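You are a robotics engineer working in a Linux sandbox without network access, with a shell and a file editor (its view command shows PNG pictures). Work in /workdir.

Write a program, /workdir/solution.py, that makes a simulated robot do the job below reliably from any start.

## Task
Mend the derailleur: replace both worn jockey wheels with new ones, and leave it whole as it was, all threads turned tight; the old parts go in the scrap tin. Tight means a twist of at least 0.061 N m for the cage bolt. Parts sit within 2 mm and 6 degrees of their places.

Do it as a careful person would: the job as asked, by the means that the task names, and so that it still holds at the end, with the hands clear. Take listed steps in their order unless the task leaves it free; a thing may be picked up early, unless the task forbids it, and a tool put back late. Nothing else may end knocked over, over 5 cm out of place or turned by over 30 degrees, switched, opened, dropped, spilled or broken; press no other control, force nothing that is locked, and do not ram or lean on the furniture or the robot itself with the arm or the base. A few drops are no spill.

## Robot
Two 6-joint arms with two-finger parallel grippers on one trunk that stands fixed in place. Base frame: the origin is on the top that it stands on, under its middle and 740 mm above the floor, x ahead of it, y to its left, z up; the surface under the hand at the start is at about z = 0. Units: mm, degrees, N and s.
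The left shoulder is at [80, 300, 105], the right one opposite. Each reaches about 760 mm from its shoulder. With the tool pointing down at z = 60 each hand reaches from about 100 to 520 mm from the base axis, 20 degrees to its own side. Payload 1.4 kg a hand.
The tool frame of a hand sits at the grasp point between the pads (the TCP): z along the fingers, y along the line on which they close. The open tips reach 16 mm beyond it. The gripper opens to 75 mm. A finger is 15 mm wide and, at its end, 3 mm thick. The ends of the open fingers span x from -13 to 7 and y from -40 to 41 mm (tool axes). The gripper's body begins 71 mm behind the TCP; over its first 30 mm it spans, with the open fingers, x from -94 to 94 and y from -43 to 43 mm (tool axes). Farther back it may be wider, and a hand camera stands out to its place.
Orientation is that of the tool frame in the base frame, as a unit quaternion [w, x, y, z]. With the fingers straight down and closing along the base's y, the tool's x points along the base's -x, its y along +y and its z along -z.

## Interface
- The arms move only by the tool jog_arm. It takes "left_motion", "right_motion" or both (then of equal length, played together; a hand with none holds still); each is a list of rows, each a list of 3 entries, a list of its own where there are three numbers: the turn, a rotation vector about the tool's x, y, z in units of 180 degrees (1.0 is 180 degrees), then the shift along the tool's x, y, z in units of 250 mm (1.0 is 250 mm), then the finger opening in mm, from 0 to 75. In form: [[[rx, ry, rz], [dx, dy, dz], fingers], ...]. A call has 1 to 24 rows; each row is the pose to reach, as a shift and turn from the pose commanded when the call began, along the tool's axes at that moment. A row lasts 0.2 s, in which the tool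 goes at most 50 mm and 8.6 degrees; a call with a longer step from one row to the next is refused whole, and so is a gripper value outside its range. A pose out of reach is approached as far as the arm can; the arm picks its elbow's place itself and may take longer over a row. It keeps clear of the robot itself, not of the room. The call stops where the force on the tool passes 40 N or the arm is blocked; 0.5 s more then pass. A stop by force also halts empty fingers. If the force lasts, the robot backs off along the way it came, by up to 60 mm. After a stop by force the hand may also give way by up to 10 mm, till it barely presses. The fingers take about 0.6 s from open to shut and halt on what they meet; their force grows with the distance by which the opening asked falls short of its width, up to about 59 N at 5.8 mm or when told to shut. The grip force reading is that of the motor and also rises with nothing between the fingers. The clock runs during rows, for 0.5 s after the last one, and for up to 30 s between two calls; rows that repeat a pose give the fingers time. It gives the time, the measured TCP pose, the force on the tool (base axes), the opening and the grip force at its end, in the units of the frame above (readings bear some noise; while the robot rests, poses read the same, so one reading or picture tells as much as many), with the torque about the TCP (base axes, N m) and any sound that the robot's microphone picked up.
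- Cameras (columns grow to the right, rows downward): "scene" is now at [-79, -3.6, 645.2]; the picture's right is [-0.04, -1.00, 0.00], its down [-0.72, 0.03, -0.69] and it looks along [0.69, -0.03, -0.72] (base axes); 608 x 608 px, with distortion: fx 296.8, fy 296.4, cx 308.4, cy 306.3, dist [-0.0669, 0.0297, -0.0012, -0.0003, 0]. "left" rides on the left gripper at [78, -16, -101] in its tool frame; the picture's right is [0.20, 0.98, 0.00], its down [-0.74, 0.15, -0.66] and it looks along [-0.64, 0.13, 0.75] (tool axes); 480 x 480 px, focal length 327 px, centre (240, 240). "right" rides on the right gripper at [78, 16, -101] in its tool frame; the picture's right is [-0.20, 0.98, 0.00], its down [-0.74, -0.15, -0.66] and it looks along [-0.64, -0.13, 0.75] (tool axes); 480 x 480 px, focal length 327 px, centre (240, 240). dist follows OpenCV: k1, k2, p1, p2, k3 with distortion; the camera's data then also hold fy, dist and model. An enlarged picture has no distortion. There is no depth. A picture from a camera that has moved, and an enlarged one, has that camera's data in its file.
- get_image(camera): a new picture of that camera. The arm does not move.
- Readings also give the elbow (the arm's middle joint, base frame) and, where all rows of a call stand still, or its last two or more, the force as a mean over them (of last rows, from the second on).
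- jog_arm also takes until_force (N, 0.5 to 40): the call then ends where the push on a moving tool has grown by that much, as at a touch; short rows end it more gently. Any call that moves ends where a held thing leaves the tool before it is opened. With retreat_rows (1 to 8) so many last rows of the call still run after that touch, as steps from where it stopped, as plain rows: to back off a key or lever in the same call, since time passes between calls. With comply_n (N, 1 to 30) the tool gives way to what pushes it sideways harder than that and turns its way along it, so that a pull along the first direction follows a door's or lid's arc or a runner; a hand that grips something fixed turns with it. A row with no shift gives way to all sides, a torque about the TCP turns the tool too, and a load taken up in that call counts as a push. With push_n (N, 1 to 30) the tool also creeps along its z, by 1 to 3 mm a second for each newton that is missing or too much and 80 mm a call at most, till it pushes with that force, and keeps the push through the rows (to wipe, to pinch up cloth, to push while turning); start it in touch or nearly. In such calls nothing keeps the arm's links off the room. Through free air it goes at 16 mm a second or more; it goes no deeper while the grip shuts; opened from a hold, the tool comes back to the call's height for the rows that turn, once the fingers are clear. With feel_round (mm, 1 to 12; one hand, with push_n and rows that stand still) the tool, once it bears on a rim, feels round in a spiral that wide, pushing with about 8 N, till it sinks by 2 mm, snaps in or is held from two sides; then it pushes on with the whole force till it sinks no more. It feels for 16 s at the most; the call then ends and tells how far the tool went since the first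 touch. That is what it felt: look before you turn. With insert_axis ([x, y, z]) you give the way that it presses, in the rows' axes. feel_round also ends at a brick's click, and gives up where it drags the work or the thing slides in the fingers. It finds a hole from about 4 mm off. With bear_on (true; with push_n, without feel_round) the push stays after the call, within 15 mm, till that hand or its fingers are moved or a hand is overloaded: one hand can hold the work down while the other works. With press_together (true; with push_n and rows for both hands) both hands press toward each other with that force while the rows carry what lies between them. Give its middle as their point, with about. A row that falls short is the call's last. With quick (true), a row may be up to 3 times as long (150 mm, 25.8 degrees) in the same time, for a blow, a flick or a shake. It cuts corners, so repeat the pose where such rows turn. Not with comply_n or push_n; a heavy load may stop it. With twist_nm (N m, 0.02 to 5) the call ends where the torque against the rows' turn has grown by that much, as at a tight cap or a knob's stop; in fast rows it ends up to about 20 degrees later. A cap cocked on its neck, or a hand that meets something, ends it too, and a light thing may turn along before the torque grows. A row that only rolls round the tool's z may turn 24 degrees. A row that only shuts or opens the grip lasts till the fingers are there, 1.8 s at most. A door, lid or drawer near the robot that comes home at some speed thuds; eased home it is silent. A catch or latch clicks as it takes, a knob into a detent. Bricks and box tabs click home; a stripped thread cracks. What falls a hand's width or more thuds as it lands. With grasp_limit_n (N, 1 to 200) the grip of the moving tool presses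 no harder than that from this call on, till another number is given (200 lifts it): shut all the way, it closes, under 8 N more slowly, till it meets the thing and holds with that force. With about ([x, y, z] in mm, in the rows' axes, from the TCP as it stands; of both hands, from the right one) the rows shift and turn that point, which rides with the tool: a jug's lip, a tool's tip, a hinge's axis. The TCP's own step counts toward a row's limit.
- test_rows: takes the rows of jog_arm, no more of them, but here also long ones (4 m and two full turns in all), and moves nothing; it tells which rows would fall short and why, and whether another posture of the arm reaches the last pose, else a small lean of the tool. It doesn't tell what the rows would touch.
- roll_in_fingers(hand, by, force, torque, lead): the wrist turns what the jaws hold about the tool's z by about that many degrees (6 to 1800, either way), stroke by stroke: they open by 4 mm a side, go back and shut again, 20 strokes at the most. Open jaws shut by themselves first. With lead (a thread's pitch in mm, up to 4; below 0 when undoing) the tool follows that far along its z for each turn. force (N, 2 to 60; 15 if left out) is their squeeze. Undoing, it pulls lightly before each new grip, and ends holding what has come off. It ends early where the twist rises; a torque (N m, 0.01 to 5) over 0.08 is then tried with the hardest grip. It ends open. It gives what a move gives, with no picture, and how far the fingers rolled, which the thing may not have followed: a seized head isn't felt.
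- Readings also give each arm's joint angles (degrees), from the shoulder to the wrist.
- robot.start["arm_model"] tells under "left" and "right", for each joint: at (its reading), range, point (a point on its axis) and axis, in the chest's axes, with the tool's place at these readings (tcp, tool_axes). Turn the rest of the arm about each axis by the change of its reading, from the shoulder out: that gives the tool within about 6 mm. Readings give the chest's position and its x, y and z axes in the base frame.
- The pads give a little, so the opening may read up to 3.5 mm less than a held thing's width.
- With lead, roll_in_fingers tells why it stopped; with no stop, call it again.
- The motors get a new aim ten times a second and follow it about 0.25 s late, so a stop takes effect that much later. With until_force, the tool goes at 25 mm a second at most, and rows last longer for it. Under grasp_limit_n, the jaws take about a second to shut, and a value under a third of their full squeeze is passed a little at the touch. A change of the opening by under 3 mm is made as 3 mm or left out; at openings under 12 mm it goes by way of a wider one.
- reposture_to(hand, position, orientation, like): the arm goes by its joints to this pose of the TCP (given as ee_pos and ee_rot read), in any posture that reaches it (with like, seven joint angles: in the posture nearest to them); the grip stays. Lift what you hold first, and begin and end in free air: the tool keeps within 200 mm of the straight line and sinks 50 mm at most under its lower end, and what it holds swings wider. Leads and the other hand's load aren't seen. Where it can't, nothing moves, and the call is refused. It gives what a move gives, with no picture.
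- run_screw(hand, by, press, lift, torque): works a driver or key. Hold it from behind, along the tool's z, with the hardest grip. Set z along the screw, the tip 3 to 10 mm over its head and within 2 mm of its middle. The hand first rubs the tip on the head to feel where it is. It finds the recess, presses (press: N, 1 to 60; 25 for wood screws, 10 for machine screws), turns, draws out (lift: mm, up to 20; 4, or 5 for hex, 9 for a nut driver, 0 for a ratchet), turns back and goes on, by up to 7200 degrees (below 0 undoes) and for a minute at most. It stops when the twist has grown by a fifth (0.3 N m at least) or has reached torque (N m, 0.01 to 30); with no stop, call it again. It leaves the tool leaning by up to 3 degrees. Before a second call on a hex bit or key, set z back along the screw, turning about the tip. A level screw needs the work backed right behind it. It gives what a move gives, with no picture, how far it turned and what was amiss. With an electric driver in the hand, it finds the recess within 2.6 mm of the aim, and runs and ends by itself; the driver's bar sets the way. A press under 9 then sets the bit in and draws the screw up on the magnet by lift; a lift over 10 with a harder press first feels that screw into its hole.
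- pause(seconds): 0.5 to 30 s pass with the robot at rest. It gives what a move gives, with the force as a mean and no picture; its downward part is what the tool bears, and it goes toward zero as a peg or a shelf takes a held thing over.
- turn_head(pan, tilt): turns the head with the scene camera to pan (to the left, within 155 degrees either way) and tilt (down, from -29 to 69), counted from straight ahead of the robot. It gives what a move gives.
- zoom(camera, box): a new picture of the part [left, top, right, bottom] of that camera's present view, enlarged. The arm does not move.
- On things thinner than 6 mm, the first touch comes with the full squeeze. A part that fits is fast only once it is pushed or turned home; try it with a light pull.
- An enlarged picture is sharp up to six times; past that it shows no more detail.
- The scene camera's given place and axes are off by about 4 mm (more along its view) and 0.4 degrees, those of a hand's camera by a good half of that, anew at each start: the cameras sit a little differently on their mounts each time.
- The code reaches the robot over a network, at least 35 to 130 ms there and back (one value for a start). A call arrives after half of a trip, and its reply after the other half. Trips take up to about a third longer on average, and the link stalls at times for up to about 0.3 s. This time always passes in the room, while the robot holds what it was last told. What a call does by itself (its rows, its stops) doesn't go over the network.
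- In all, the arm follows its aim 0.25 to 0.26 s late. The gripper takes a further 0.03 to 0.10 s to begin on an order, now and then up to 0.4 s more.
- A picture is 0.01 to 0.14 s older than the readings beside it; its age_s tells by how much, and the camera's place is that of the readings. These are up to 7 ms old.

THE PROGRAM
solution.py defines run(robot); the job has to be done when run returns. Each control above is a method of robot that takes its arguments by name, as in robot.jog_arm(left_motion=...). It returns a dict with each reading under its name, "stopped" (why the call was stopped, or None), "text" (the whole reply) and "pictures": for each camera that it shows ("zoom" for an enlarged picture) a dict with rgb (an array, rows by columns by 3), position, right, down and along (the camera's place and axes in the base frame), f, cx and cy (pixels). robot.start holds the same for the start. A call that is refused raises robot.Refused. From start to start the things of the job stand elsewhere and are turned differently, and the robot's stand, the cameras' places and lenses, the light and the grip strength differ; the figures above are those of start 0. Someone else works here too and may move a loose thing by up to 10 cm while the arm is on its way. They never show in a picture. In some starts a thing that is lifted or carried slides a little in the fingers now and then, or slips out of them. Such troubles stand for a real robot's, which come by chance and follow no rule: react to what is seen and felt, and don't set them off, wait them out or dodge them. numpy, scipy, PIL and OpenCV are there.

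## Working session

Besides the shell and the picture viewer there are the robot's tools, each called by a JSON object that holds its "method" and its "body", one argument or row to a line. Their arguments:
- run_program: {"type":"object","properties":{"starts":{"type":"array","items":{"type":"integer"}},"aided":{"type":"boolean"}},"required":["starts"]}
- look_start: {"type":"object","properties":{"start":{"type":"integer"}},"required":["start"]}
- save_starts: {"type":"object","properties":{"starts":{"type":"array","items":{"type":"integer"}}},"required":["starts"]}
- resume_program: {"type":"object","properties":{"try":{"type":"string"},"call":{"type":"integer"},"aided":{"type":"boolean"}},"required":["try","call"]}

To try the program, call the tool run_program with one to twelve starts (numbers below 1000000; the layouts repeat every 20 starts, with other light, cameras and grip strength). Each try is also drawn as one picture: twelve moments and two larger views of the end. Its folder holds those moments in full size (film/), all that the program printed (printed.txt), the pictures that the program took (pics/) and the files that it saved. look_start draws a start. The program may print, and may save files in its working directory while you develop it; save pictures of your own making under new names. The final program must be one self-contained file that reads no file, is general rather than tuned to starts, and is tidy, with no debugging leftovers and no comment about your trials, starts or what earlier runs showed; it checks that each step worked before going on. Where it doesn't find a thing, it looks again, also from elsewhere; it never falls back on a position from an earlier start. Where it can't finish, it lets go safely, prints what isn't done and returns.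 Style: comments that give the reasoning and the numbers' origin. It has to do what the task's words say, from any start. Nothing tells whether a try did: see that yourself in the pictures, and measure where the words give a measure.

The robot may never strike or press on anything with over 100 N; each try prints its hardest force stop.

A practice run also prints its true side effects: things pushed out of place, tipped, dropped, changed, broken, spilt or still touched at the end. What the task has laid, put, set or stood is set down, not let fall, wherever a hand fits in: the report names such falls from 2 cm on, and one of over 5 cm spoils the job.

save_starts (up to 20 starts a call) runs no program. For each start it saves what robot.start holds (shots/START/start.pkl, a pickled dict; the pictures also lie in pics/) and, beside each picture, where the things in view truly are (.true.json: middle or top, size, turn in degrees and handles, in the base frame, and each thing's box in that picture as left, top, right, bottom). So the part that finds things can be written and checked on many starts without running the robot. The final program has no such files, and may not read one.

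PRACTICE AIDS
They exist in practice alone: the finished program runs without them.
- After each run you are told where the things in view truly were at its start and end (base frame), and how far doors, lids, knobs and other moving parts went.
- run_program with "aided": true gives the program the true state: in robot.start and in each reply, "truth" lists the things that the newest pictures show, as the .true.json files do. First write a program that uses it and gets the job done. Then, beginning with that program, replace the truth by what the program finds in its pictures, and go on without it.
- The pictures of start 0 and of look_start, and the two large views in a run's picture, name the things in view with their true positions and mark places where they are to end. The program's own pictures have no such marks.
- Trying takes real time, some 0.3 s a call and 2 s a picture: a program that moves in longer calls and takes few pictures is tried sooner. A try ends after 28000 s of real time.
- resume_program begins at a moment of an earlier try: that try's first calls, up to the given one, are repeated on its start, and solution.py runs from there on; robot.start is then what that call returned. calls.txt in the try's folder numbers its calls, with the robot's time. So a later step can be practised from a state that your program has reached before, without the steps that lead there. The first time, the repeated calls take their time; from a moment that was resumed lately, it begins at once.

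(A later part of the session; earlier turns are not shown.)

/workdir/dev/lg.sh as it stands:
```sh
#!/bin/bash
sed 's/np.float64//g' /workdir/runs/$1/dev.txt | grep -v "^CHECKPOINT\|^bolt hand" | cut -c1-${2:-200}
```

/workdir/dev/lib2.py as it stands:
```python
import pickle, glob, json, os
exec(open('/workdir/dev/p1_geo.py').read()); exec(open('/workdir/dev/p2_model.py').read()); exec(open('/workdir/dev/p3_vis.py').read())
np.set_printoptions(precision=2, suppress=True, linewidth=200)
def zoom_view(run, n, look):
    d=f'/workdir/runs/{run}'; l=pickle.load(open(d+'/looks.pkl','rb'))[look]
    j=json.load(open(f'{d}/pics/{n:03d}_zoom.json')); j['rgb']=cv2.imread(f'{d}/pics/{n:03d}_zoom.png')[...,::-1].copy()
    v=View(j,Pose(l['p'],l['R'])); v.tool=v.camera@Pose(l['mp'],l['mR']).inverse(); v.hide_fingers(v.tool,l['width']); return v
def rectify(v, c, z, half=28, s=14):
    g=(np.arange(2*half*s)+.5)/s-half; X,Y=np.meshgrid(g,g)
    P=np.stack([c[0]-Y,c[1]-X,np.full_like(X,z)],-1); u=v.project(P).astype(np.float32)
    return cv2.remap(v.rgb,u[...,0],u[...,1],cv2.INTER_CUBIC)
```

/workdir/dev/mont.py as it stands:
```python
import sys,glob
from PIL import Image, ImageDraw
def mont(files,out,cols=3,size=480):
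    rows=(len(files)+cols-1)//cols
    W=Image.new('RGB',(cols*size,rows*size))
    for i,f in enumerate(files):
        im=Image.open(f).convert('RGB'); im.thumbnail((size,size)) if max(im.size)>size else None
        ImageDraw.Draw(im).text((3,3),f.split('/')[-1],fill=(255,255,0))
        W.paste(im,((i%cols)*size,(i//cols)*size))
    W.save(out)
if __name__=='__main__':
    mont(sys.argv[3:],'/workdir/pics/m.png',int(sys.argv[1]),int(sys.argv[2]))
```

View /workdir/pics/m.png

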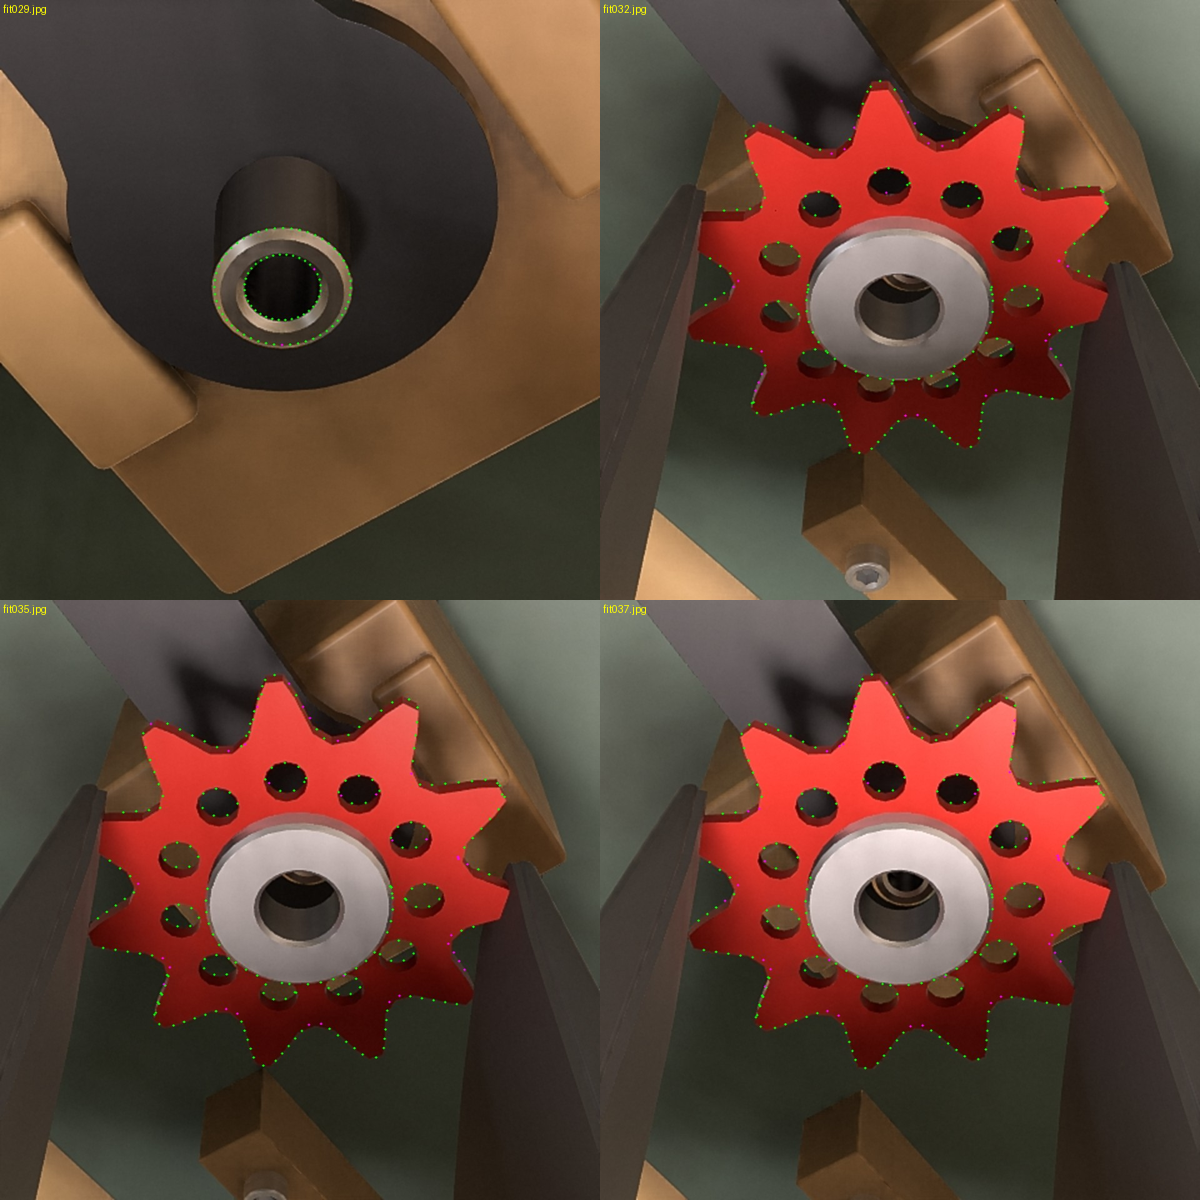

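```bash
cd /workdir; grep -l "feel_round" dev/*.py dev/*.txt dev/bak*/* runs/*/solution.py 2>/dev/null; grep -l "push_n" dev/*.py dev/*.txt 2>/dev/null; ls runs | tr '\n' ' '; ls runs/033_start42 | head -20; grep -l feel_round runs/*/calls.txt; cat dev/p3_vis.py
```

```text
runs/024_start0/solution.py
001_start0 003_start0 004_start0 005_start0 006_start1 006_start2 006_start3 006_start4 007_start0 008_start0 009_start1 009_start13 009_start6 010_start0 010_start6 011_start0 012_start0 013_start0 014_start0 015_start0 016_start0 017_start0 018_start0 019_start0 020_start0 021_start0 022_start0 022_start1 022_start2 023_start0 024_start0 025_start0 026_start0 027_start0 028_start0 029_start0 029_start12 029_start14 029_start6 030_start12 031_start12 032_start20 032_start21 032_start26 032_start27 032_start32 032_start33 032_start34 032_start38 033_start42 033_start47 033_start49 033_start52 033_start53 033_start54 033_start55 033_start58 calls.txt
ck_0.pkl
ck_1.pkl
ck_2.pkl
ck_3.pkl
ck_4.pkl
ck_5.pkl
ck_6.pkl
ck_7.pkl
ck_8.pkl
dev.txt
film
film.png
fit000.jpg
fit001.jpg
fit002.jpg
fit003.jpg
fit004.jpg
fit005.jpg
fit006.jpg

# ----------------------------------------------------------------------------------------------
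# Seeing: a model's edges are drawn into a picture, and its pose is bent till they lie on the
# picture's own edges.
# ----------------------------------------------------------------------------------------------
EITHER_WAY = np.full(3, np.nan)  # a mix for an edge whose colours are not known
# A surface's tint is its red-to-green ratio over that of the mat; it is the same in any light.
GREY_TINT, WOOD_TINT = 1.19, 1.41


def rise_in(change, mixes):
    """How much of a change in colour goes the way that an edge should."""
    known = (change * mixes).sum(-1)
    return np.where(np.isnan(known), 0.6 * np.linalg.norm(change, axis=-1), known)


class View:
    """A picture without distortion, the camera's pose, and the part of it that fingers hide."""

    def __init__(self, picture, camera, mat_ratio=None):
        self.rgb, self.camera = picture["rgb"], camera
        self.f, self.centre = picture["f"], vec(picture["cx"], picture["cy"]) - 0.5
        self.size = np.array(self.rgb.shape[1::-1])
        self.hidden = np.zeros(self.rgb.shape[:2], bool)
        self._smooth = {}
        # The mat's red-to-green ratio takes the light's colour out of what follows.  Nothing else
        # of any size is as green, so it is the lowest ratio that a fiftieth of a wide view has.
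        pixels = cv2.resize(self.rgb, (120, 120), interpolation=cv2.INTER_AREA).reshape(-1, 3).astype(float)
        ratios = (pixels[:, 0] / (pixels[:, 1] + 1))[(pixels[:, 1] > 30) & (pixels.max(1) < 240)]
        self.mat_ratio = mat_ratio or float(np.median(ratios[ratios < np.percentile(ratios, 2) + 0.07]))

    def smooth(self, sigma):
        if sigma not in self._smooth:
            self._smooth[sigma] = cv2.GaussianBlur(self.rgb.astype(np.float32), (0, 0), sigma)
        return self._smooth[sigma]

    def project(self, points):
        local = self.camera.inverse()(points)
        return local[..., :2] / np.maximum(local[..., 2:], 1.0) * self.f + self.centre

    def depth(self, points):
        return (points - self.camera.p) @ self.camera.R[:, 2]

    def rays(self, pixels):
        pixels = np.atleast_2d(pixels)
        return np.c_[(pixels - self.centre) / self.f, np.ones(len(pixels))] @ self.camera.R.T

    def on_level(self, pixels, z):
        rays = self.rays(pixels)
        return self.camera.p + rays * (z - self.camera.p[2]) / rays[:, 2:]

    def shows(self, pixels):
        inside = ((pixels > 3) & (pixels < self.size - 4)).all(-1)
        index = np.clip(pixels, 0, self.size - 1).astype(int)
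        return inside & ~self.hidden[index[..., 1], index[..., 0]]

    def sample(self, pixels, sigma):
        pixels = pixels.astype(np.float32)
        return cv2.remap(self.smooth(sigma), pixels[..., 0], pixels[..., 1], cv2.INTER_LINEAR,
                         borderMode=cv2.BORDER_REPLICATE)

    def colours(self, points, others=()):
        """Tint and green level at a grid of points; NaN where unseen or where one of others shows."""
        pixels = self.project(points)
        colours = self.sample(pixels, 0.9)
        seen = self.shows(pixels) & (self.depth(points) > 30)
        seen[seen] = first_hit(others, self.camera.p, points[seen] - self.camera.p, ANY)[1] == ANY
        return np.where(seen, [colours[..., 0] / (colours[..., 1] + 1) / self.mat_ratio, colours[..., 1]], np.nan)

    def hide_fingers(self, tool, opening):
        mask = np.zeros(self.hidden.shape, np.uint8)
        pieces = [(np.array(piece) + vec(0, opening / 2, 0)) * vec(1, sign, 1)
                  for piece in (FINGER_TIP + FINGER_KNEE, FINGER_KNEE + FINGER_ROOT) for sign in (1, -1)]
        for piece in pieces + [PALM]:
            corners = np.round(self.project(tool(piece))).astype(np.int32)
            cv2.fillConvexPoly(mask, cv2.convexHull(corners), 1)
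        grow = 11  # px: the width of the blur
        self.hidden = cv2.dilate(mask, cv2.getStructuringElement(cv2.MORPH_ELLIPSE, (grow, grow))) > 0

    def contrast(self):
        """For each pair of stuffs, the mix of R, G and B that rises from the first to the second."""
        warm = 1.5 * vec(1, -self.mat_ratio, 0)  # zero on the mat, in light and in shadow alike
        table = np.zeros((ANY + 1, ANY + 1, 3))
        for a, b, mix in [(MAT, WOOD, warm), (DARK, WOOD, warm), (DARK, MAT, vec(0, 1, 0)),
                          (DARK, STEEL, vec(0.3, 0.4, 0.3)), (MAT, STEEL, vec(1, -0.4 * self.mat_ratio, 0)),
                          (RED, STEEL, vec(-0.6, 1, 0)), (MAT, RED, warm), (STEEL, WOOD, vec(1, 0, -1)),
                          (ANY, RED, vec(0.6, -0.8, 0)), (DARK, ANY, vec(0, 1, 0)), (ANY, STEEL, EITHER_WAY)]:
            table[a, b], table[b, a] = mix, -mix
        return table

    def across(self, points, ways):
        """Where edge points fall in the picture, and the directions across their edges."""
        pixels = self.project(points)
        along = self.project(points + 0.1 * ways) - pixels
        length = np.linalg.norm(along, axis=1) + 1e-9
        return pixels, np.c_[-along[:, 1], along[:, 0]] / length[:, None], length

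    def expected_edges(self, solids, others=(), beyond=WOOD):
        """The solids' edge points that should show as a border between two known stuffs."""
        found = [solid.edges(self.camera.p) for solid in solids]
        points, ways = np.vstack([f[0] for f in found]), np.vstack([f[1] for f in found])
        pixels, normals, length = self.across(points, ways)
        depth = self.depth(points)
        keep = (depth > 30) & self.shows(pixels) & (length * depth > 0.03 * self.f)  # not seen end on
        points, pixels, normals, depth = points[keep], pixels[keep], normals[keep], depth[keep]
        gap = 2.5 * max(1.0, self.f / 500)  # both stuffs must reach this far, in px
        probes = np.vstack([pixels + step * normals for step in (0, -0.4 * gap, 0.4 * gap, -gap, gap)])
        reach, stuff = first_hit([*solids, *others], self.camera.p, self.rays(probes), beyond)
        reach, stuff = reach.reshape(5, -1), stuff.reshape(5, -1)
        mixes = self.contrast()[stuff[1], stuff[2]]
        keep = (reach[0] > depth - 1) & (stuff[1] == stuff[3]) & (stuff[2] == stuff[4]) & mixes.any(1)
        return points[keep], normals[keep], mixes[keep]

    def seek_edges(self, points, normals, mixes, reach):
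        """Along each normal, the steepest rise within reach px: its place and its steepness."""
        pixels, steps = self.project(points), np.arange(-reach - 0.5, reach + 0.75, 0.5)
        lines = pixels[:, None] + steps[:, None] * normals[:, None]
        along = np.c_[normals[:, 1], -normals[:, 0]][:, None]
        colours = sum(self.sample(lines + side * along, 1.5 if reach > 5 else 0.9) for side in (-1.5, 0, 1.5)) / 3
        rise, steps, rows = rise_in(colours[:, 2:] - colours[:, :-2], mixes[:, None]), steps[1:-1], np.arange(len(points))
        best = np.argmax(rise * (1 - 0.5 * (steps / reach) ** 2), 1)  # the nearer of two is favoured
        for _ in range(3):
            best = np.clip(best, 1, len(steps) - 2)
            best += np.argmax([rise[rows, best + k] for k in (-1, 0, 1)], 0) - 1
        best = np.clip(best, 1, len(steps) - 2)
        a, b, c = (rise[rows, best + k] for k in (-1, 0, 1))
        offset = steps[best] + 0.5 * np.clip((a - c) / np.minimum(2 * (a - 2 * b + c), -1e-6), -1, 1)
        peak = (b >= a) & (b >= c) & (b > 1.2)  # grey levels a px; less than that is grain
        return pixels + offset[:, None] * normals, np.where(peak, b, 0.0)

    def slopes(self, points, normals, about):
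        """Px that each point moves across its edge for a shift, and a turn about a place, of the model."""
        local = self.camera.inverse()(points)
        shift = np.c_[normals, -(normals * local[:, :2]).sum(1) / local[:, 2]] * self.f / local[:, 2:]
        shift = shift @ self.camera.R.T
        return np.c_[shift, np.cross(points - about, shift)]

    def support(self, points, normals, mixes, sigma):
        """For each of many placings of the same edge points, how well the picture bears it out."""
        pixels = self.project(points)
        rise = self.sample(pixels + sigma / 2 * normals, sigma) - self.sample(pixels - sigma / 2 * normals, sigma)
        return (np.clip(rise_in(rise, mixes) / 8, -0.3, 1) * self.shows(pixels)).sum(-1)


class Fit:
    """A fitted pose, the edge points that bore it out, and what they told (an inverse covariance)."""

    def __init__(self, pose, agreeing=0, expected=0, information=np.zeros((6, 6))):
        self.pose, self.agreeing, self.expected, self.information = pose, agreeing, expected, information
        self.share = agreeing / max(expected, 1)


def fit_edges(view, guess, spread, edges_at, reaches, moves_camera, start=None):
    """Robust Gauss-Newton fit of the camera's or a part's pose; spread is the guess's covariance."""
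    pose, stiffness = start or guess, np.linalg.inv(spread)
    fit = Fit(pose)
    for reach in reaches:
        if moves_camera:
            view.camera = pose
        points, normals, mixes = edges_at(pose)
        if len(points) < 6:
            return Fit(pose)
        found, steepness = view.seek_edges(points, normals, mixes, reach)
        own = pose.inverse()(points)
        for round_ in range(5):
            if moves_camera:
                view.camera = pose
            else:
                points = pose(own)
            misses = ((found - view.project(points)) * normals).sum(1)
            slopes = view.slopes(points, normals, pose.p) * (-1 if moves_camera else 1)
            weights = np.clip(steepness / 5, 0, 1) / (1 + (misses / max(reach / (2 + round_), 0.6)) ** 2) ** 2
            information = slopes.T @ (slopes * weights[:, None])
            pull = slopes.T @ (weights * misses) - stiffness @ guess.step_to(pose)
            pose = pose.stepped(np.linalg.solve(information + stiffness, pull))
        agree = (steepness > 0) & (np.abs(misses) < max(1.0, view.f / 600))
        fit = Fit(pose, int(agree.sum()), len(points), information)
        fit.pixels, fit.agree = view.project(points), agree  # DEV
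    if moves_camera:
        view.camera = pose
    return fit


def find_camera(view, solids, others, spread, lost):
    """The camera's pose over the board.  When lost, turns of up to 8 degrees are searched first."""
    guess = start = view.camera
    if lost:
        points, normals, mixes = view.expected_edges(solids, others)
        if len(points) < 20:
            return Fit(guess)
        pick = np.linspace(0, len(points) - 1, min(len(points), 200)).astype(int)
        nod = np.arange(-8, 8.1, 0.6)
        turns = Rotation.from_rotvec([(a, b, c) for a in nod for b in nod for c in range(-6, 7, 2)], degrees=True)
        turns = turns.as_matrix()
        local = np.einsum("nj,vjk->vnk", guess.inverse()(points[pick]), turns)
        best = np.argmax(view.support(guess(local), normals[pick], mixes[pick], 3.0))
        start = Pose(guess.p, guess.R @ turns[best])
    reaches = (14, 10, 7, 4, 3) if lost else (9, 5, 3)
    return fit_edges(view, guess, spread, lambda pose: view.expected_edges(solids, others), reaches, True, start)


def find_part(view, shape, guess, spread, others=(), turns=(0,), wide=None, beyond=ANY):
    """A part's pose in the board frame.  Level shifts of up to wide mm and the given turns about
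    its own axis are searched first; spread is how far it may then be bent from there."""
    def edges_at(pose):
        return view.expected_edges(placed(shape, pose), others, beyond)

    size = view.f / max(30.0, float(view.depth(guess.p)))  # px to a mm
    start, best = guess, 0.0
    for angle in turns if wide else ():
        turned = guess @ Pose(R=about_z(angle))
        points, normals, mixes = edges_at(turned)
        if len(points) >= 6:
            pick = np.linspace(0, len(points) - 1, min(len(points), 120)).astype(int)
            step = max(wide / 12, 2 / size)
            grid = np.arange(-wide, wide + step / 2, step)
            shifts = np.array([(x, y, 0) for x in grid for y in grid])
            scores = view.support(points[pick] + shifts[:, None], normals[pick], mixes[pick], round(0.7 * step * size, 1))
            if scores.max() / len(pick) > best:
                start, best = turned.shifted(*shifts[scores.argmax()]), scores.max() / len(pick)
    return fit_edges(view, Pose(guess.p, start.R), spread, edges_at, (9, 5, 3), False, start)


def level_grid(xs, ys, z, step):
    """Points on a level; rows go along x and columns along y."""
    x, y = np.meshgrid(np.arange(*xs, step), np.arange(*ys, step), indexing="ij")
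    return np.dstack([x, y, np.full(x.shape, float(z))])


def find_rectangle(grid, evidence, half, band, guess=None):
    """The pose of the rectangle that best holds the evidence for it (1) and keeps that against it (-1)
    in a band round it, and its score in square mm.  A guess is kept as far as the evidence leaves it open."""
    step = grid[1, 0, 0] - grid[0, 0, 0]
    reach = int(norm(np.add(half, band)) / step) + 1
    around = level_grid((-reach, reach + 1), (-reach, reach + 1), 0, 1) * step
    evidence, best = np.pad(evidence.astype(np.float32), reach), (-np.inf, None)
    for yaw in guess.yaw + np.arange(-4, 5, 2) if guess else range(-90, 90, 2):
        outside = (np.abs(around @ about_z(yaw))[..., :2] - half).max(2)
        stencil = np.clip(-2 * outside / step, -1, 1) * (outside < band)
        scores = cv2.matchTemplate(evidence, stencil.astype(np.float32), cv2.TM_CCORR) * step ** 2
        if guess:  # a mm of straying must gain what it would along 15 mm of outline
            scores = scores - 30 * (np.linalg.norm(grid[..., :2] - guess.p[:2], axis=2) + abs(yaw - guess.yaw))
        index = np.unravel_index(scores.argmax(), scores.shape)
        if scores[index] > best[0]:
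            best = scores[index], Pose((*grid[index][:2], 0), about_z(yaw))
    return best[::-1]


def find_board(view):
    """Fit of the board's pose in the frame that the view's camera is given in."""
    grid = level_grid((0, 750), (-600, 600), MAT_Z, 5)  # all that the arms reach
    tint = view.colours(grid)[0]
    rough = find_rectangle(grid, 1.0 * (np.abs(tint - 1) < 0.08) - (tint > WOOD_TINT - 0.1), MAT_HALF, 25)[0]
    fits = [find_part(view, FIXTURES + DERAILLEUR, rough @ Pose(R=about_z(yaw)), spread_of((15, 15, 5), (0.5, 0.5, 3)),
                      DRIVER, beyond=WOOD) for yaw in (0, 180)]
    return max(fits, key=lambda fit: fit.agreeing)


def find_tin(view, others, guess=None):
    """The scrap tin is the one large grey thing on the board: its pose, and how much of it shows.
    A place counts for it where it looks grey both at the height of its foot and of its rim."""
    evidence = 1.0
    for z in (MAT_Z + 2, MAT_Z + TIN_HEIGHT):
        grid = level_grid((-180, 160), (-330, 330), z, 2.5)
        off = np.abs(view.colours(grid, others)[0] - GREY_TINT)
        evidence = np.minimum(evidence, np.nan_to_num(np.clip((0.1 - off) / 0.03, -1, 1)))
    pose, score = find_rectangle(grid, evidence, TIN_HALF, 16, guess)
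    return pose.shifted(z=MAT_Z), score / (4 * np.prod(TIN_HALF))


def find_mount(picture, side, opening):
    """A hand camera's true pose in its tool frame, from the outline of the open fingers."""
    guess, points, ways, outward = nominal_mount(side), [], [], []
    for sign in (1, -1):
        for a, b, count, background in FINGER_LINES:
            a, b = ((vec(*end) + vec(0, opening / 2, 0)) * vec(1, sign, 1) for end in (a, b))
            points += list(np.linspace(a, b, count))
            ways += [(b - a) / norm(b - a)] * count
            outward += [vec(0, sign * background, 0)] * count
    view, points = View(picture, guess), np.array(points)
    pixels, normals, _ = view.across(points, np.array(ways))
    normals *= np.sign(((view.project(points + outward) - pixels) * normals).sum(1))[:, None]
    mixes = np.tile((0.5, 0.5, 0.0), (len(points), 1))  # the fingers are darker than all behind them
    # The mounts differ by about 2 mm and a quarter of a degree; four times that is searched.
    grid = np.arange(-8, 8.1, 1.0)
    shifts = np.array([(a, b, c) for a in grid for b in grid for c in grid])
    best = shifts[np.argmax(view.support(points - shifts[:, None], normals, mixes, 2.0))]
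    return fit_edges(view, guess, spread_of(2.5, 0.25), lambda pose: (points, normals, mixes), (6, 4, 3), True,
                     guess.shifted(*best))
```

```bash
cd /workdir; dev/lg.sh 033_start54 200 | awk '/^STEP 10/,/^STEP 13/' | grep -v "^stroke\|^choose\|  tin"; cat dev/lib3.py
```

```text
STEP 10 putting the cage plate back [406, 736.4]
  fit 40 post 0 75 0.85 [-39.4 -37.4  56. ] yaw 0.0 tilt 0.0 moved [0.18 0.19 0.  ] [-0.  0.  0.]
  fit 41 post 1 88 1.0 [-40.4   34.59  56.  ] yaw 0.0 tilt 0.0 moved [ 0.18 -0.51  0.  ] [ 0. -0.  0.]
  fit 42 cage plate 103 0.47 [ -82.41 -216.35   24.13] yaw -3.2 tilt 1.7 moved [ 0.74 -0.26  0.14] [ 0.9  -0.09 -2.16]
  fit 43 cage plate 48 0.38 [ -81.6  -217.18   24.02] yaw -5.5 tilt 1.7 moved [ 0.82 -0.83 -0.1 ] [-0.03  0.07 -2.27]
holds cage plate [-0.22 -0.75 10.63] r t 773.0 tip [ -82.37 -217.39   19.66] yaw 87.2 tilt 0.3 w 15.0 grip 32.8 F [ 0.  -0.7  0.3] T [-0.03, 0.0, -0.01]  
  fit 44 held cage plate 64 0.5 [-40.42  -2.37  65.97] yaw 1.1 tilt 4.0 moved [ 0.21  1.09 -1.02] [3.93 0.26 0.41]
   hop cage plate (3.5, 0) [ 3.8  -0.65  0.44] F 2 t 793
   hop cage plate [0. 0.] [-0.09 -0.78 -1.38] F 0 t 805
  home cage plate [-0.05 -2.71  0.91]
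  fit 45 cage plate 138 0.67 [-40.96  -3.57  58.24] yaw 2.6 tilt 1.0 moved [-1.    0.54  0.24] [0.95 0.11 1.86]
DONE cage plate [-40.96  -3.57  58.24] t 810.2 calls 457 [([243.0, -59.0, 58.0], -87.0, 0)]
  fit 46 hole 0 73 0.85 [-40.57  -4.24  58.  ] yaw 2.6 tilt 0.0 moved [ 0.38 -0.67  0.  ] [-0. -0.  0.]
  fit 47 hole 1 67 0.8 [-41.06  -3.56  58.  ] yaw 2.6 tilt 0.0 moved [-0.11  0.01  0.  ] [ 0. -0. -0.]
  fit 48 hole 0 75 0.91 [-41.39  -3.16  58.  ] yaw 2.6 tilt 0.0 moved [-0.43  0.41 -0.  ] [-0.  0. -0.]
  fit 49 hole 1 78 0.9 [-41.83  -2.29  58.  ] yaw 2.6 tilt 0.0 moved [-0.88  1.27  0.  ] [ 0.  0. -0.]
plate heights [1.11 1.21] [-38.95 -40.21 -42.69  32.4 ] [-39.76 -39.13 -43.46  33.67] [-39.4  -37.4  -40.4   34.59]
  fit 50 cage plate 130 0.6 [-41.15  -3.75  59.3 ] yaw 2.8 tilt 0.5 moved [-0.19 -0.18 -0.09] [-0.58 -0.39  0.19]
  fit 51 cage plate 83 0.69 [-41.19  -3.62  59.24] yaw 3.0 tilt 0.5 moved [-0.04  0.13 -0.06] [0.13 0.08 0.24]
holds cage plate [-1.22  0.22 10.39] r t 847.4 tip [-40.9   -4.84  54.64] yaw 92.8 tilt 0.3 w 15.0 grip 35.6 F [-0.4 -0.1  0.4] T [-0.05, 0.02, -0.02]  
  fit 52 held cage plate 91 0.75 [ -83.63 -216.34   46.67] yaw -0.1 tilt 0.1 moved [ 0.09  0.21 -0.43] [0.23 0.14 0.04]
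  fit 53 cage plate 98 0.45 [ -84.22 -217.44   24.03] yaw -3.1 tilt 0.7 moved [-0.6  -1.83  0.03] [ 0.7  -0.03 -3.19]
DONE cage plate [ -84.22 -217.44   24.03] t 867.2 calls 498 [([200.0, -272.0, 27.0], -90.0, 16)]
TROUBLE the cage plate did not sit on its posts [498, 867.2]
  fit 54 post 0 77 0.88 [-39.08 -37.96  56.  ] yaw 0.0 tilt 0.0 moved [ 0.32 -0.57  0.  ] [-0.  0.  0.]
  fit 55 post 1 88 1.0 [-39.92  33.99  56.  ] yaw 0.0 tilt 0.0 moved [ 0.49 -0.6   0.  ] [ 0. -0.  0.]
  fit 56 cage plate 103 0.47 [ -84.27 -217.28   24.17] yaw -3.2 tilt 1.6 moved [-0.06  0.16  0.14] [ 0.94 -0.08 -0.08]
  fit 57 cage plate 49 0.39 [ -84.21 -217.83   24.11] yaw -6.0 tilt 1.8 moved [ 0.06 -0.55 -0.06] [ 0.15  0.1  -2.79]
holds cage plate [-0.66 -0.7  10.2 ] r t 894.0 tip [ -84.93 -218.41   19.3 ] yaw 86.7 tilt 0.5 w 15.0 grip 37.2 F [-1.4  0.6 -0.8] T [0.04, -0.02, 0.01]  
  fit 58 held cage plate 58 0.46 [-40.59  -2.78  65.81] yaw 1.3 tilt 3.7 moved [ 0.19  1.06 -0.92] [3.78 0.3  0.53]
   hop cage plate (3.5, 0) [ 4.17 -0.63  0.99] F 2 t 913
   hop cage plate [0. 0.] [ 0.27 -0.14 -0.96] F 1 t 928
   hop cage plate [0. 0.] [ 0.05 -0.91 -1.58] F 1 t 932
  home cage plate [-0.47 -2.36  0.87]
  fit 59 cage plate 140 0.68 [-40.9   -4.17  58.27] yaw 2.7 tilt 0.8 moved [-0.93  0.18  0.27] [0.75 0.15 1.8 ]
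DONE cage plate [-40.9   -4.17  58.27] t 936.6 calls 552 [([243.0, -59.0, 58.0], -87.0, 0)]
  fit 60 hole 0 73 0.84 [-40.5   -4.88  58.  ] yaw 2.7 tilt 0.0 moved [ 0.4  -0.71  0.  ] [ 0.  0. -0.]
  fit 61 hole 1 67 0.81 [-41.08  -4.15  58.  ] yaw 2.7 tilt 0.0 moved [-0.18  0.02 -0.  ] [-0. -0. -0.]
  fit 62 hole 0 73 0.87 [-41.35  -3.62  58.  ] yaw 2.7 tilt 0.0 moved [-0.44  0.55  0.  ] [-0.  0. -0.]
  fit 63 hole 1 76 0.86 [-41.87  -2.77  58.  ] yaw 2.7 tilt 0.0 moved [-0.97  1.4   0.  ] [ 0.  0. -0.]
plate heights [1.25 1.29] [-38.81 -40.84 -42.77  31.81] [-39.66 -39.58 -43.56  33.19] [-39.08 -37.96 -39.92  33.99]
  fit 64 cage plate 130 0.6 [-41.2   -4.35  59.48] yaw 2.9 tilt 0.3 moved [-0.3  -0.18 -0.06] [-0.47 -0.09  0.21]
  fit 65 cage plate 85 0.7 [-42.29  -4.29  59.36] yaw 3.3 tilt 0.5 moved [-1.09  0.06 -0.12] [0.15 0.2  0.42]
holds cage plate [-0.26  0.24 10.47] r t 965.5 tip [-42.03  -4.53  54.83] yaw 93.0 tilt 0.1 w 15.0 grip 33.4 F [ 0.2  1.2 -0.1] T [-0.02, 0.03, -0.03]  
  fit 66 held cage plate 91 0.74 [ -83.85 -216.27   45.04] yaw 0.1 tilt 0.2 moved [ 0.13  0.24 -0.52] [0.27 0.12 0.  ]
  fit 67 cage plate 94 0.44 [ -84.55 -217.39   24.02] yaw -3.4 tilt 0.6 moved [-1.22 -2.35  0.02] [ 0.59  0.04 -3.53]
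DONE cage plate [ -84.55 -217.39   24.02] t 985.5 calls 587 [([199.0, -272.0, 27.0], -90.0, 16)]
TROUBLE the cage plate did not sit on its posts [587, 985.5]
  fit 68 post 0 79 0.9 [-39.29 -37.86  56.  ] yaw -0.0 tilt 0.0 moved [-0.22  0.11  0.  ] [-0.  0. -0.]
  fit 69 post 1 87 0.99 [-40.16  34.03  56.  ] yaw -0.0 tilt 0.0 moved [-0.25  0.04  0.  ] [ 0.  0. -0.]
  fit 70 cage plate 102 0.47 [ -84.47 -217.44   24.17] yaw -3.4 tilt 1.8 moved [ 0.08 -0.05  0.16] [ 1.22 -0.14 -0.02]
  fit 71 cage plate 48 0.38 [ -84.35 -218.11   24.05] yaw -6.9 tilt 1.7 moved [ 0.12 -0.66 -0.13] [-0.09  0.18 -3.41]
holds cage plate [-0.26 -0.62  9.47] r t 1009.8 tip [ -84.98 -218.32   18.52] yaw 86.4 tilt 0.0 w 15.0 grip 34.7 F [ 1.3 -0.6 -0.8] T [0.02, -0.01, 0.0]  
  fit 72 held cage plate 59 0.46 [-39.92  -1.73  64.98] yaw 1.3 tilt 3.7 moved [ 0.22  1.1  -1.06] [3.52 0.32 0.63]
   hop cage plate (3.5, 0) [ 3.07 -0.72  0.52] F 2 t 1030
   hop cage plate [0. 0.] [ 0.64 -1.17 -1.13] F 3 t 1045
   hop cage plate [0. 0.] [-0.25 -0.49 -1.05] F 2 t 1052
   hop cage plate [0. 0.] [ 0.57 -0.81 -1.25] F 2 t 1059
  fit 73 held cage plate 83 0.65 [-39.35  -2.31  63.64] yaw 1.4 tilt 0.8 moved [ 0.26 -0.07 -0.59] [1.15 0.07 0.51]
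   hop cage plate (3.5, 0) [ 3.54 -1.54 -1.98] F 0 t 1070
   hop cage plate [0.7 0. ] [ 0.72  0.36 -0.87] F 2 t 1086
   hop cage plate [0.22 0.67] [ 0.07 -0.3  -1.09] F 2 t 1094
   hop cage plate [-0.57  0.41] [ 0.24 -0.46 -0.87] F 1 t 1101
   hop cage plate [-0.57 -0.41] [ 0.26 -0.54 -0.67] F 2 t 1108
   hop cage plate [ 0.22 -0.67] [ 0.2  -0.2  -1.39] F 1 t 1114
  home cage plate [ 0.3  -1.87  0.85]
  fit 74 cage plate 148 0.73 [-40.69  -1.49  58.29] yaw 3.2 tilt 1.7 moved [-1.26  2.3   0.29] [1.66 0.03 2.53]
DONE cage plate [-40.69  -1.49  58.29] t 1118.6 calls 688 [([243.0, -56.0, 57.0], -86.0, 3)]
  fit 75 hole 0 67 0.79 [-41.06  -0.79  58.  ] yaw 3.2 tilt 0.0 moved [-0.37  0.69  0.  ] [ 0. -0. -0.]
  fit 76 hole 1 66 0.8 [-41.22  -1.42  58.  ] yaw 3.2 tilt 0.0 moved [-0.53  0.07  0.  ] [-0. -0.  0.]
  fit 77 hole 0 58 0.71 [-40.89  -1.57  58.  ] yaw 3.2 tilt 0.0 moved [-0.2  -0.08 -0.  ] [ 0. -0.  0.]
  fit 78 hole 1 67 0.77 [-41.39  -0.2   58.  ] yaw 3.2 tilt 0.0 moved [-0.69  1.29  0.  ] [-0. -0. -0.]
plate heights [-0.57  0.83] [-39.04 -36.74 -43.24  34.53] [-38.87 -37.51 -43.41  35.74] [-39.29 -37.86 -40.16  34.03]
STEP 11 starting the right cage bolt [699, 1136.0]
holds right cage bolt [ 0.36  0.   25.28] r t 1154.8 tip [ -94.73 -129.32   29.28] yaw 1.5 tilt 0.5 w 5.9 grip 46.6 F [-0.3  1.9  0.8] T [-0.04, -0.01, -0.03]  
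  fit 79 held right cage bolt 25 1.0 [ -97.29 -129.88   31.98] yaw 0.3 tilt 0.2 moved [-0.73  0.21 -0.15] [-0. -0.  0.]
  fit 80 hole 0 49 0.77 [-40.8   -1.95  58.  ] yaw 3.2 tilt 0.0 moved [-0.1  -0.46 -0.  ] [ 0. -0.  0.]
  fit 81 held right cage bolt 24 1.0 [-40.14 -39.58  70.31] yaw 136.1 tilt 0.0 moved [-0.16  0.05 -0.03] [ 0. -0. -0.]
   hop right cage bolt (3.5, 0) [ 2.22 -0.2   0.44] F 2 t 1178
   hop right cage bolt [0. 0.] [-0.39  0.42 -3.56] F 1 t 1188
  home right cage bolt [-0.12  0.03 -0.18]
  fit 82 hole 0 22 0.88 [-41.32  -2.03  58.  ] yaw 3.2 tilt 0.0 moved [-0.63 -0.54  0.  ] [0. 0. 0.]
  fit 83 hole 0 25 0.93 [-42.35  -1.19  58.  ] yaw 3.2 tilt 0.0 moved [-1.65  0.3   0.  ] [ 0. -0. -0.]
STEP 12 starting the left cage bolt [758, 1246.2]
holds left cage bolt [ 0.29  0.   25.36] r t 1261.1 tip [ -94.74 -101.01   29.37] yaw 17.5 tilt 0.3 w 5.9 grip 46.0 F [-0.2 -0.1  0.5] T [-0.03, 0.0, 0.03]  
  fit 84 held left cage bolt 22 1.0 [ -95.88 -102.31   31.77] yaw -0.0 tilt 0.2 moved [-0.    0.04  0.01] [-0.  0. -0.]
  fit 85 hole 1 53 0.84 [-42.39   0.31  58.  ] yaw 3.2 tilt 0.0 moved [-1.69  1.8   0.  ] [ 0.  0. -0.]
  fit 86 held left cage bolt 21 0.95 [-43.92  34.01  69.86] yaw 128.7 tilt 0.1 moved [-0.02  0.02  0.01] [-0. -0.  0.]
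   hop left cage bolt (3.5, 0) [4.15 0.03 2.2 ] F 3 t 1283
   hop left cage bolt [0. 0.] [-0.25  0.99 -3.53] F 1 t 1298
  home left cage bolt [ 0.44  0.05 -0.73]
  fit 87 hole 1 25 0.89 [-45.11   0.76  58.  ] yaw 3.2 tilt 0.0 moved [-4.42  2.25  0.  ] [ 0. -0.  0.]
  fit 88 hole 1 24 0.46 [-37.55  -3.73  58.  ] yaw 3.2 tilt 0.0 moved [ 3.14 -2.24  0.  ] [-0.  0. -0.]
STEP 13 tightening the left cage bolt [835, 1378.9]
exec(open('/workdir/dev/lib2.py').read())
exec(open('/workdir/dev/p4_hand.py').read())
def shot(s):
    st=pickle.load(open(f'/workdir/shots/{s}/start.pkl','rb')); p=dict(st['pictures']['scene']); j=json.load(open(f'/workdir/shots/{s}/pics/000_scene.json'))
    K=np.array([[p['f'],0,p['cx']-.5],[0,j.get('fy',p['f']),p['cy']-.5],[0,0,1]]); K2=K.copy(); K2[1,1]=p['f']
    p['rgb']=cv2.undistort(p['rgb'],K,np.array(j['dist']),None,K2)
    T=json.load(open(f'/workdir/shots/{s}/pics/000_scene.true.json'))['things']
    return p,T
def fit_view(run, n):
    f=pickle.load(open(f'/workdir/runs/{run}/fits.pkl','rb'))[n]
    rgb=cv2.imdecode(f['rgb'],-1)
    v=View(dict(rgb=rgb,f=f['f'],cx=f['centre'][0]+.5,cy=f['centre'][1]+.5),Pose(f['cp'],f['cR']),f['ratio'])
    v.hidden=np.unpackbits(f['hidden'])[:v.hidden.size].reshape(v.hidden.shape)>0
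    return v,Pose(f['p'],f['R']),(Pose(f['gp'],f['gR']) if f['gp'] is not None else None)
def draw(view, fits, name):
    im = cv2.resize(view.rgb, None, fx=2, fy=2, interpolation=cv2.INTER_CUBIC)
    for fit in fits:
        if hasattr(fit, 'pixels'):
            for u, g in zip(fit.pixels, fit.agree):
                cv2.circle(im, tuple(int(v) for v in np.round((u * 2 + .5) * 16)), 22, (0, 255, 0) if g else (255, 0, 255), -1, cv2.LINE_AA, 4)
    cv2.imwrite(name, im[..., ::-1])
def look_views(run):
    d=f'/workdir/runs/{run}'; L=pickle.load(open(d+'/looks.pkl','rb')); st=pickle.load(open('/workdir/shots/0/start.pkl','rb'))
    fs=sorted(f for f in glob.glob(d+'/pics/*.png') if f.endswith(('_left.png','_right.png')))
    J=[json.load(open(f[:-4]+'.json')) for f in fs]; out=[]
    for l in L:
        if 'rgb' in l: rgb=cv2.imdecode(l['rgb'],-1)
        else:
            c=(Arm(st,l['side']).forward(l['q'])[0]@nominal_mount(l['side'])).p
            k=int(np.argmin([norm(c-j['position']) for j in J])); rgb=cv2.imread(fs[k])[...,::-1].copy()
        v=View(dict(rgb=rgb,f=l['f'],cx=l['centre'][0]+.5,cy=l['centre'][1]+.5),Pose(l['p'],l['R']))
        v.tool=v.camera@Pose(l['mp'],l['mR']).inverse(); v.hide_fingers(v.tool,l['width']); v.l=l; out.append(v)
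    return out
```

```bash
cd /workdir; cat dev/p1_geo.py | sed -n 1,235p; cat dev/lib2.py
```

```text
import itertools
from contextlib import suppress
from dataclasses import dataclass

import cv2
import numpy as np
from scipy.linalg import block_diag
from scipy.spatial.transform import Rotation

# ----------------------------------------------------------------------------------------------
# Geometry.  Lengths are in mm.  "Board frame": origin under the job board's middle, on the table
# top; x runs along the board's short side away from the robot, y to the left, z up.
# ----------------------------------------------------------------------------------------------


def vec(*values):
    return np.array(values, float)


def norm(v):
    return float(np.linalg.norm(v))


def turn(rotvec):
    """Rotation matrix of a rotation vector in radians."""
    return cv2.Rodrigues(np.asarray(rotvec, float))[0]


def turn_of(matrix):
    """Rotation vector in radians of a rotation matrix."""
    return Rotation.from_matrix(matrix).as_rotvec()


def about_z(degrees):
    return turn(vec(0, 0, np.radians(degrees)))


def wrap(angle, period=360.0):
    return (angle + period / 2) % period - period / 2


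def pointing_down(yaw):
    """Tool axes with the fingers straight down.  At yaw 0 the camera is on the robot's side."""
    return about_z(yaw) @ np.diag([-1.0, 1.0, -1.0])


def spread_of(shift, degrees):
    """Covariance of a pose from the spreads of its shift and its turn (a number or one for each axis)."""
    return np.diag(np.r_[np.ones(3) * shift, np.ones(3) * np.radians(degrees)] ** 2)


class Pose:
    """A rigid transform: the place p and the axes R of one frame in another."""

    def __init__(self, p=(0, 0, 0), R=np.eye(3)):
        self.p, self.R = np.array(p, float), np.array(R, float)

    def __matmul__(self, other):
        return Pose(self.p + self.R @ other.p, self.R @ other.R)

    def __call__(self, points):
        return np.asarray(points, float) @ self.R.T + self.p

    def inverse(self):
        return Pose(-self.R.T @ self.p, self.R.T)

    def shifted(self, x=0.0, y=0.0, z=0.0):
        return Pose(self.p + vec(x, y, z), self.R)

    def stepped(self, step):
        """Shifted by step[:3] and turned by step[3:] about its own place, in the outer axes."""
        return Pose(self.p + step[:3], turn(step[3:]) @ self.R)

    def step_to(self, other):
        return np.r_[other.p - self.p, turn_of(other.R @ self.R.T)]

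    @property
    def yaw(self):
        """Heading of the y axis, which is the same for a part and for a tool pointing down."""
        return float(np.degrees(np.arctan2(-self.R[0, 1], self.R[1, 1])))

    @property
    def tilt(self):
        return float(np.degrees(np.arccos(min(1.0, abs(self.R[2, 2])))))


SHOULDER, ELBOW, PITCH, SWING, ROLL = 1, 2, 3, 4, 5  # among the six joints; the last three are the wrist's


class Arm:
    """Kinematics of one arm from the robot's own description; angles in degrees."""

    JOINTS = [0, 1, 3, 4, 5, 6]  # entry 2 of the description has no axis and no range

    def __init__(self, start, side):
        model, chest = start["arm_model"][side], np.array(start["chest position"])
        self.at = np.array(model["at"])[self.JOINTS]
        self.range = np.array(model["range"])[self.JOINTS]
        self.points = np.array(model["point"])[self.JOINTS] + chest
        axes = np.array(model["axis"])[self.JOINTS]
        self.axes = axes / np.linalg.norm(axes, axis=1)[:, None]
        self.tool = Pose(model["tcp"] + chest, turn(turn_of(np.array(model["tool_axes"]).T)))

    def forward(self, q):
        """The tool's pose, and its shift and turn for each radian of each joint."""
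        R, shift, axes, points = np.eye(3), np.zeros(3), [], []
        for axis, point, angle in zip(self.axes, self.points, np.radians(q - self.at)):
            axes.append(R @ axis)
            points.append(R @ point + shift)
            R = R @ turn(axis * angle)
            shift = points[-1] - R @ point
        pose, axes = Pose(shift, R) @ self.tool, np.array(axes)
        return pose, np.vstack([np.cross(axes, pose.p - np.array(points)).T, axes.T])

    def inverse(self, goal, seed):
        """Joint angles for a pose, whatever their ranges; None beyond the arm's length."""
        q, weight = seed.copy(), vec(1, 1, 1, 200, 200, 200)  # 200 mm: the wrist's length
        for _ in range(40):
            pose, jacobian = self.forward(q)
            error, jacobian = pose.step_to(goal) * weight, jacobian * weight[:, None]
            if norm(error) < 0.01:
                return q
            step = np.degrees(np.linalg.solve(jacobian.T @ jacobian + 10 * np.eye(6), jacobian.T @ error))
            q += step * min(1.0, 25 / np.abs(step).max())
        return None

    def bearing(self, point):
        """Heading in degrees from the arm's first axis to a point."""
        return float(np.degrees(np.arctan2(*(point[:2] - self.points[0, :2])[::-1])))

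    def aimed_at(self, pose):
        """Rough joint angles for a pose with the fingers down, to start the search from."""
        bearing = self.bearing(pose.p)
        return vec(bearing * self.axes[0, 2], 20, 85, 70, 90, wrap(pose.yaw - bearing) * np.sign(self.axes[5, 2]))

    def margins(self, q):
        return np.minimum(q - self.range[:, 0], self.range[:, 1] - q)


# What a surface is made of.  VAGUE things hide others but their own outline is not trusted;
# ANY stands for a background that is not known.
MAT, WOOD, DARK, STEEL, RED, VAGUE, ANY = range(7)


class Solid:
    """A convex prism along its frame's z, with points on its edges for the cameras to find.

    circle (x, y, radius) marks it as a cylinder; holes are such circles, drilled through it.
    """

    def __init__(self, outline, z0, z1, stuff, spacing=None, circle=None, holes=(), pose=Pose()):
        self.outline, self.z0, self.z1, self.stuff = np.array(outline, float), z0, z1, stuff
        self.spacing, self.circle, self.holes, self.pose = spacing, circle, holes, pose
        sides = np.roll(self.outline, -1, 0) - self.outline
        out = np.c_[sides[:, 1], -sides[:, 0]] / np.linalg.norm(sides, axis=1)[:, None]
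        self.normals = np.vstack([np.c_[out, np.zeros(len(out))], [[0, 0, 1], [0, 0, -1]]]) @ pose.R.T
        self.offsets = np.r_[(out * self.outline).sum(1), z1, -z0] + self.normals @ pose.p

    def at(self, pose):
        return Solid(self.outline, self.z0, self.z1, self.stuff, self.spacing, self.circle, self.holes, pose @ self.pose)

    def edges(self, eye):
        """Points on the edges, and the edges' directions there."""
        points, ways = [np.zeros((0, 3))], [np.zeros((0, 3))]
        levels = [] if self.spacing is None else {self.z0, self.z1}

        def line(a, b):
            count = int(norm(b - a) / self.spacing)
            points.append(a + np.outer((np.arange(count) + 0.8) / (count + 0.6), b - a))
            ways.append(np.tile((b - a) / (norm(b - a) + 1e-9), (count, 1)))

        def rim(x, y, radius, z):
            out = ring(0, 0, 1, int(2 * np.pi * radius / self.spacing))
            points.append(np.c_[(x, y) + radius * out, np.full(len(out), z)])
            ways.append(np.c_[-out[:, 1], out[:, 0], np.zeros(len(out))])

        for z in levels:
            for circle in [*self.holes, self.circle] if self.circle else self.holes:
                rim(*circle, z)
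            for a, b in [] if self.circle else zip(self.outline, np.roll(self.outline, -1, 0)):
                line(np.r_[a, z], np.r_[b, z])
        if levels:
            feet = self.outline
            if self.circle:  # a cylinder's flanks are the two lines where the sight grazes it
                sight = self.pose.inverse()(eye)[:2] - self.circle[:2]
                angles = np.arctan2(sight[1], sight[0]) + vec(-1, 1) * np.arccos(min(1.0, self.circle[2] / norm(sight)))
                feet = self.circle[:2] + self.circle[2] * np.c_[np.cos(angles), np.sin(angles)]
            for foot in feet:
                line(np.r_[foot, self.z0], np.r_[foot, self.z1])
        return self.pose(np.vstack(points)), np.vstack(ways) @ self.pose.R.T

    def hit(self, eye, rays):
        """How far each ray goes till it meets the solid; infinite where it passes."""
        slope = rays @ self.normals.T
        slope[slope == 0] = 1e-12
        crossing = (self.offsets - self.normals @ eye) / slope
        enter, leave = np.where(slope < 0, crossing, -np.inf).max(1), np.where(slope > 0, crossing, np.inf).min(1)
        meets = (enter > 0) & (enter <= leave + 1e-6)
        if self.holes:
            holes = np.array(self.holes)
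            ends = self.pose.inverse()(eye + rays * np.array([enter, leave])[..., None])
            meets &= ~(np.linalg.norm(ends[:, :, None, :2] - holes[:, :2], axis=3) < holes[:, 2]).all(0).any(1)
        return np.where(meets, enter, np.inf)

    def clearance(self, points):
        """About how far the nearest of the points is outside of the solid."""
        return float((points @ self.normals.T - self.offsets).max(1).min())


def ring(x, y, radius, count):
    angles = np.arange(count) * 2 * np.pi / count
    return np.c_[x + radius * np.cos(angles), y + radius * np.sin(angles)]


def box(x0, x1, y0, y1, z0, z1, stuff, spacing=None):
    return Solid([(x0, y0), (x1, y0), (x1, y1), (x0, y1)], z0, z1, stuff, spacing)


def cylinder(x, y, radius, z0, z1, stuff, spacing=None, holes=()):
    # 20 sides, 0.6 % larger so that they straddle the circle.
    return Solid(ring(x, y, 1.006 * radius, 20), z0, z1, stuff, spacing, (x, y, radius), holes)


def first_hit(solids, eye, rays, beyond):
    """For each ray: how far it goes, and what it meets."""
    reaches = np.array([np.full(len(rays), 1e9)] + [solid.hit(eye, rays) for solid in solids])
    return reaches.min(0), np.array([beyond] + [solid.stuff for solid in solids])[reaches.argmin(0)]


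def placed(solids, pose):
    return [solid.at(pose) for solid in solids]


def room_between(points, solids):
    return min(solid.clearance(points) for solid in solids)
import pickle, glob, json, os
exec(open('/workdir/dev/p1_geo.py').read()); exec(open('/workdir/dev/p2_model.py').read()); exec(open('/workdir/dev/p3_vis.py').read())
np.set_printoptions(precision=2, suppress=True, linewidth=200)
def zoom_view(run, n, look):
    d=f'/workdir/runs/{run}'; l=pickle.load(open(d+'/looks.pkl','rb'))[look]
    j=json.load(open(f'{d}/pics/{n:03d}_zoom.json')); j['rgb']=cv2.imread(f'{d}/pics/{n:03d}_zoom.png')[...,::-1].copy()
    v=View(j,Pose(l['p'],l['R'])); v.tool=v.camera@Pose(l['mp'],l['mR']).inverse(); v.hide_fingers(v.tool,l['width']); return v
def rectify(v, c, z, half=28, s=14):
    g=(np.arange(2*half*s)+.5)/s-half; X,Y=np.meshgrid(g,g)
    P=np.stack([c[0]-Y,c[1]-X,np.full_like(X,z)],-1); u=v.project(P).astype(np.float32)
    return cv2.remap(v.rgb,u[...,0],u[...,1],cv2.INTER_CUBIC)
```

```bash
cd /workdir; python3 dev/mont.py 2 700 runs/033_start55/fit045.jpg runs/033_start55/fit046.jpg runs/033_start55/fit047.jpg runs/033_start54/fit073.jpg
```

```text
(no output)
```

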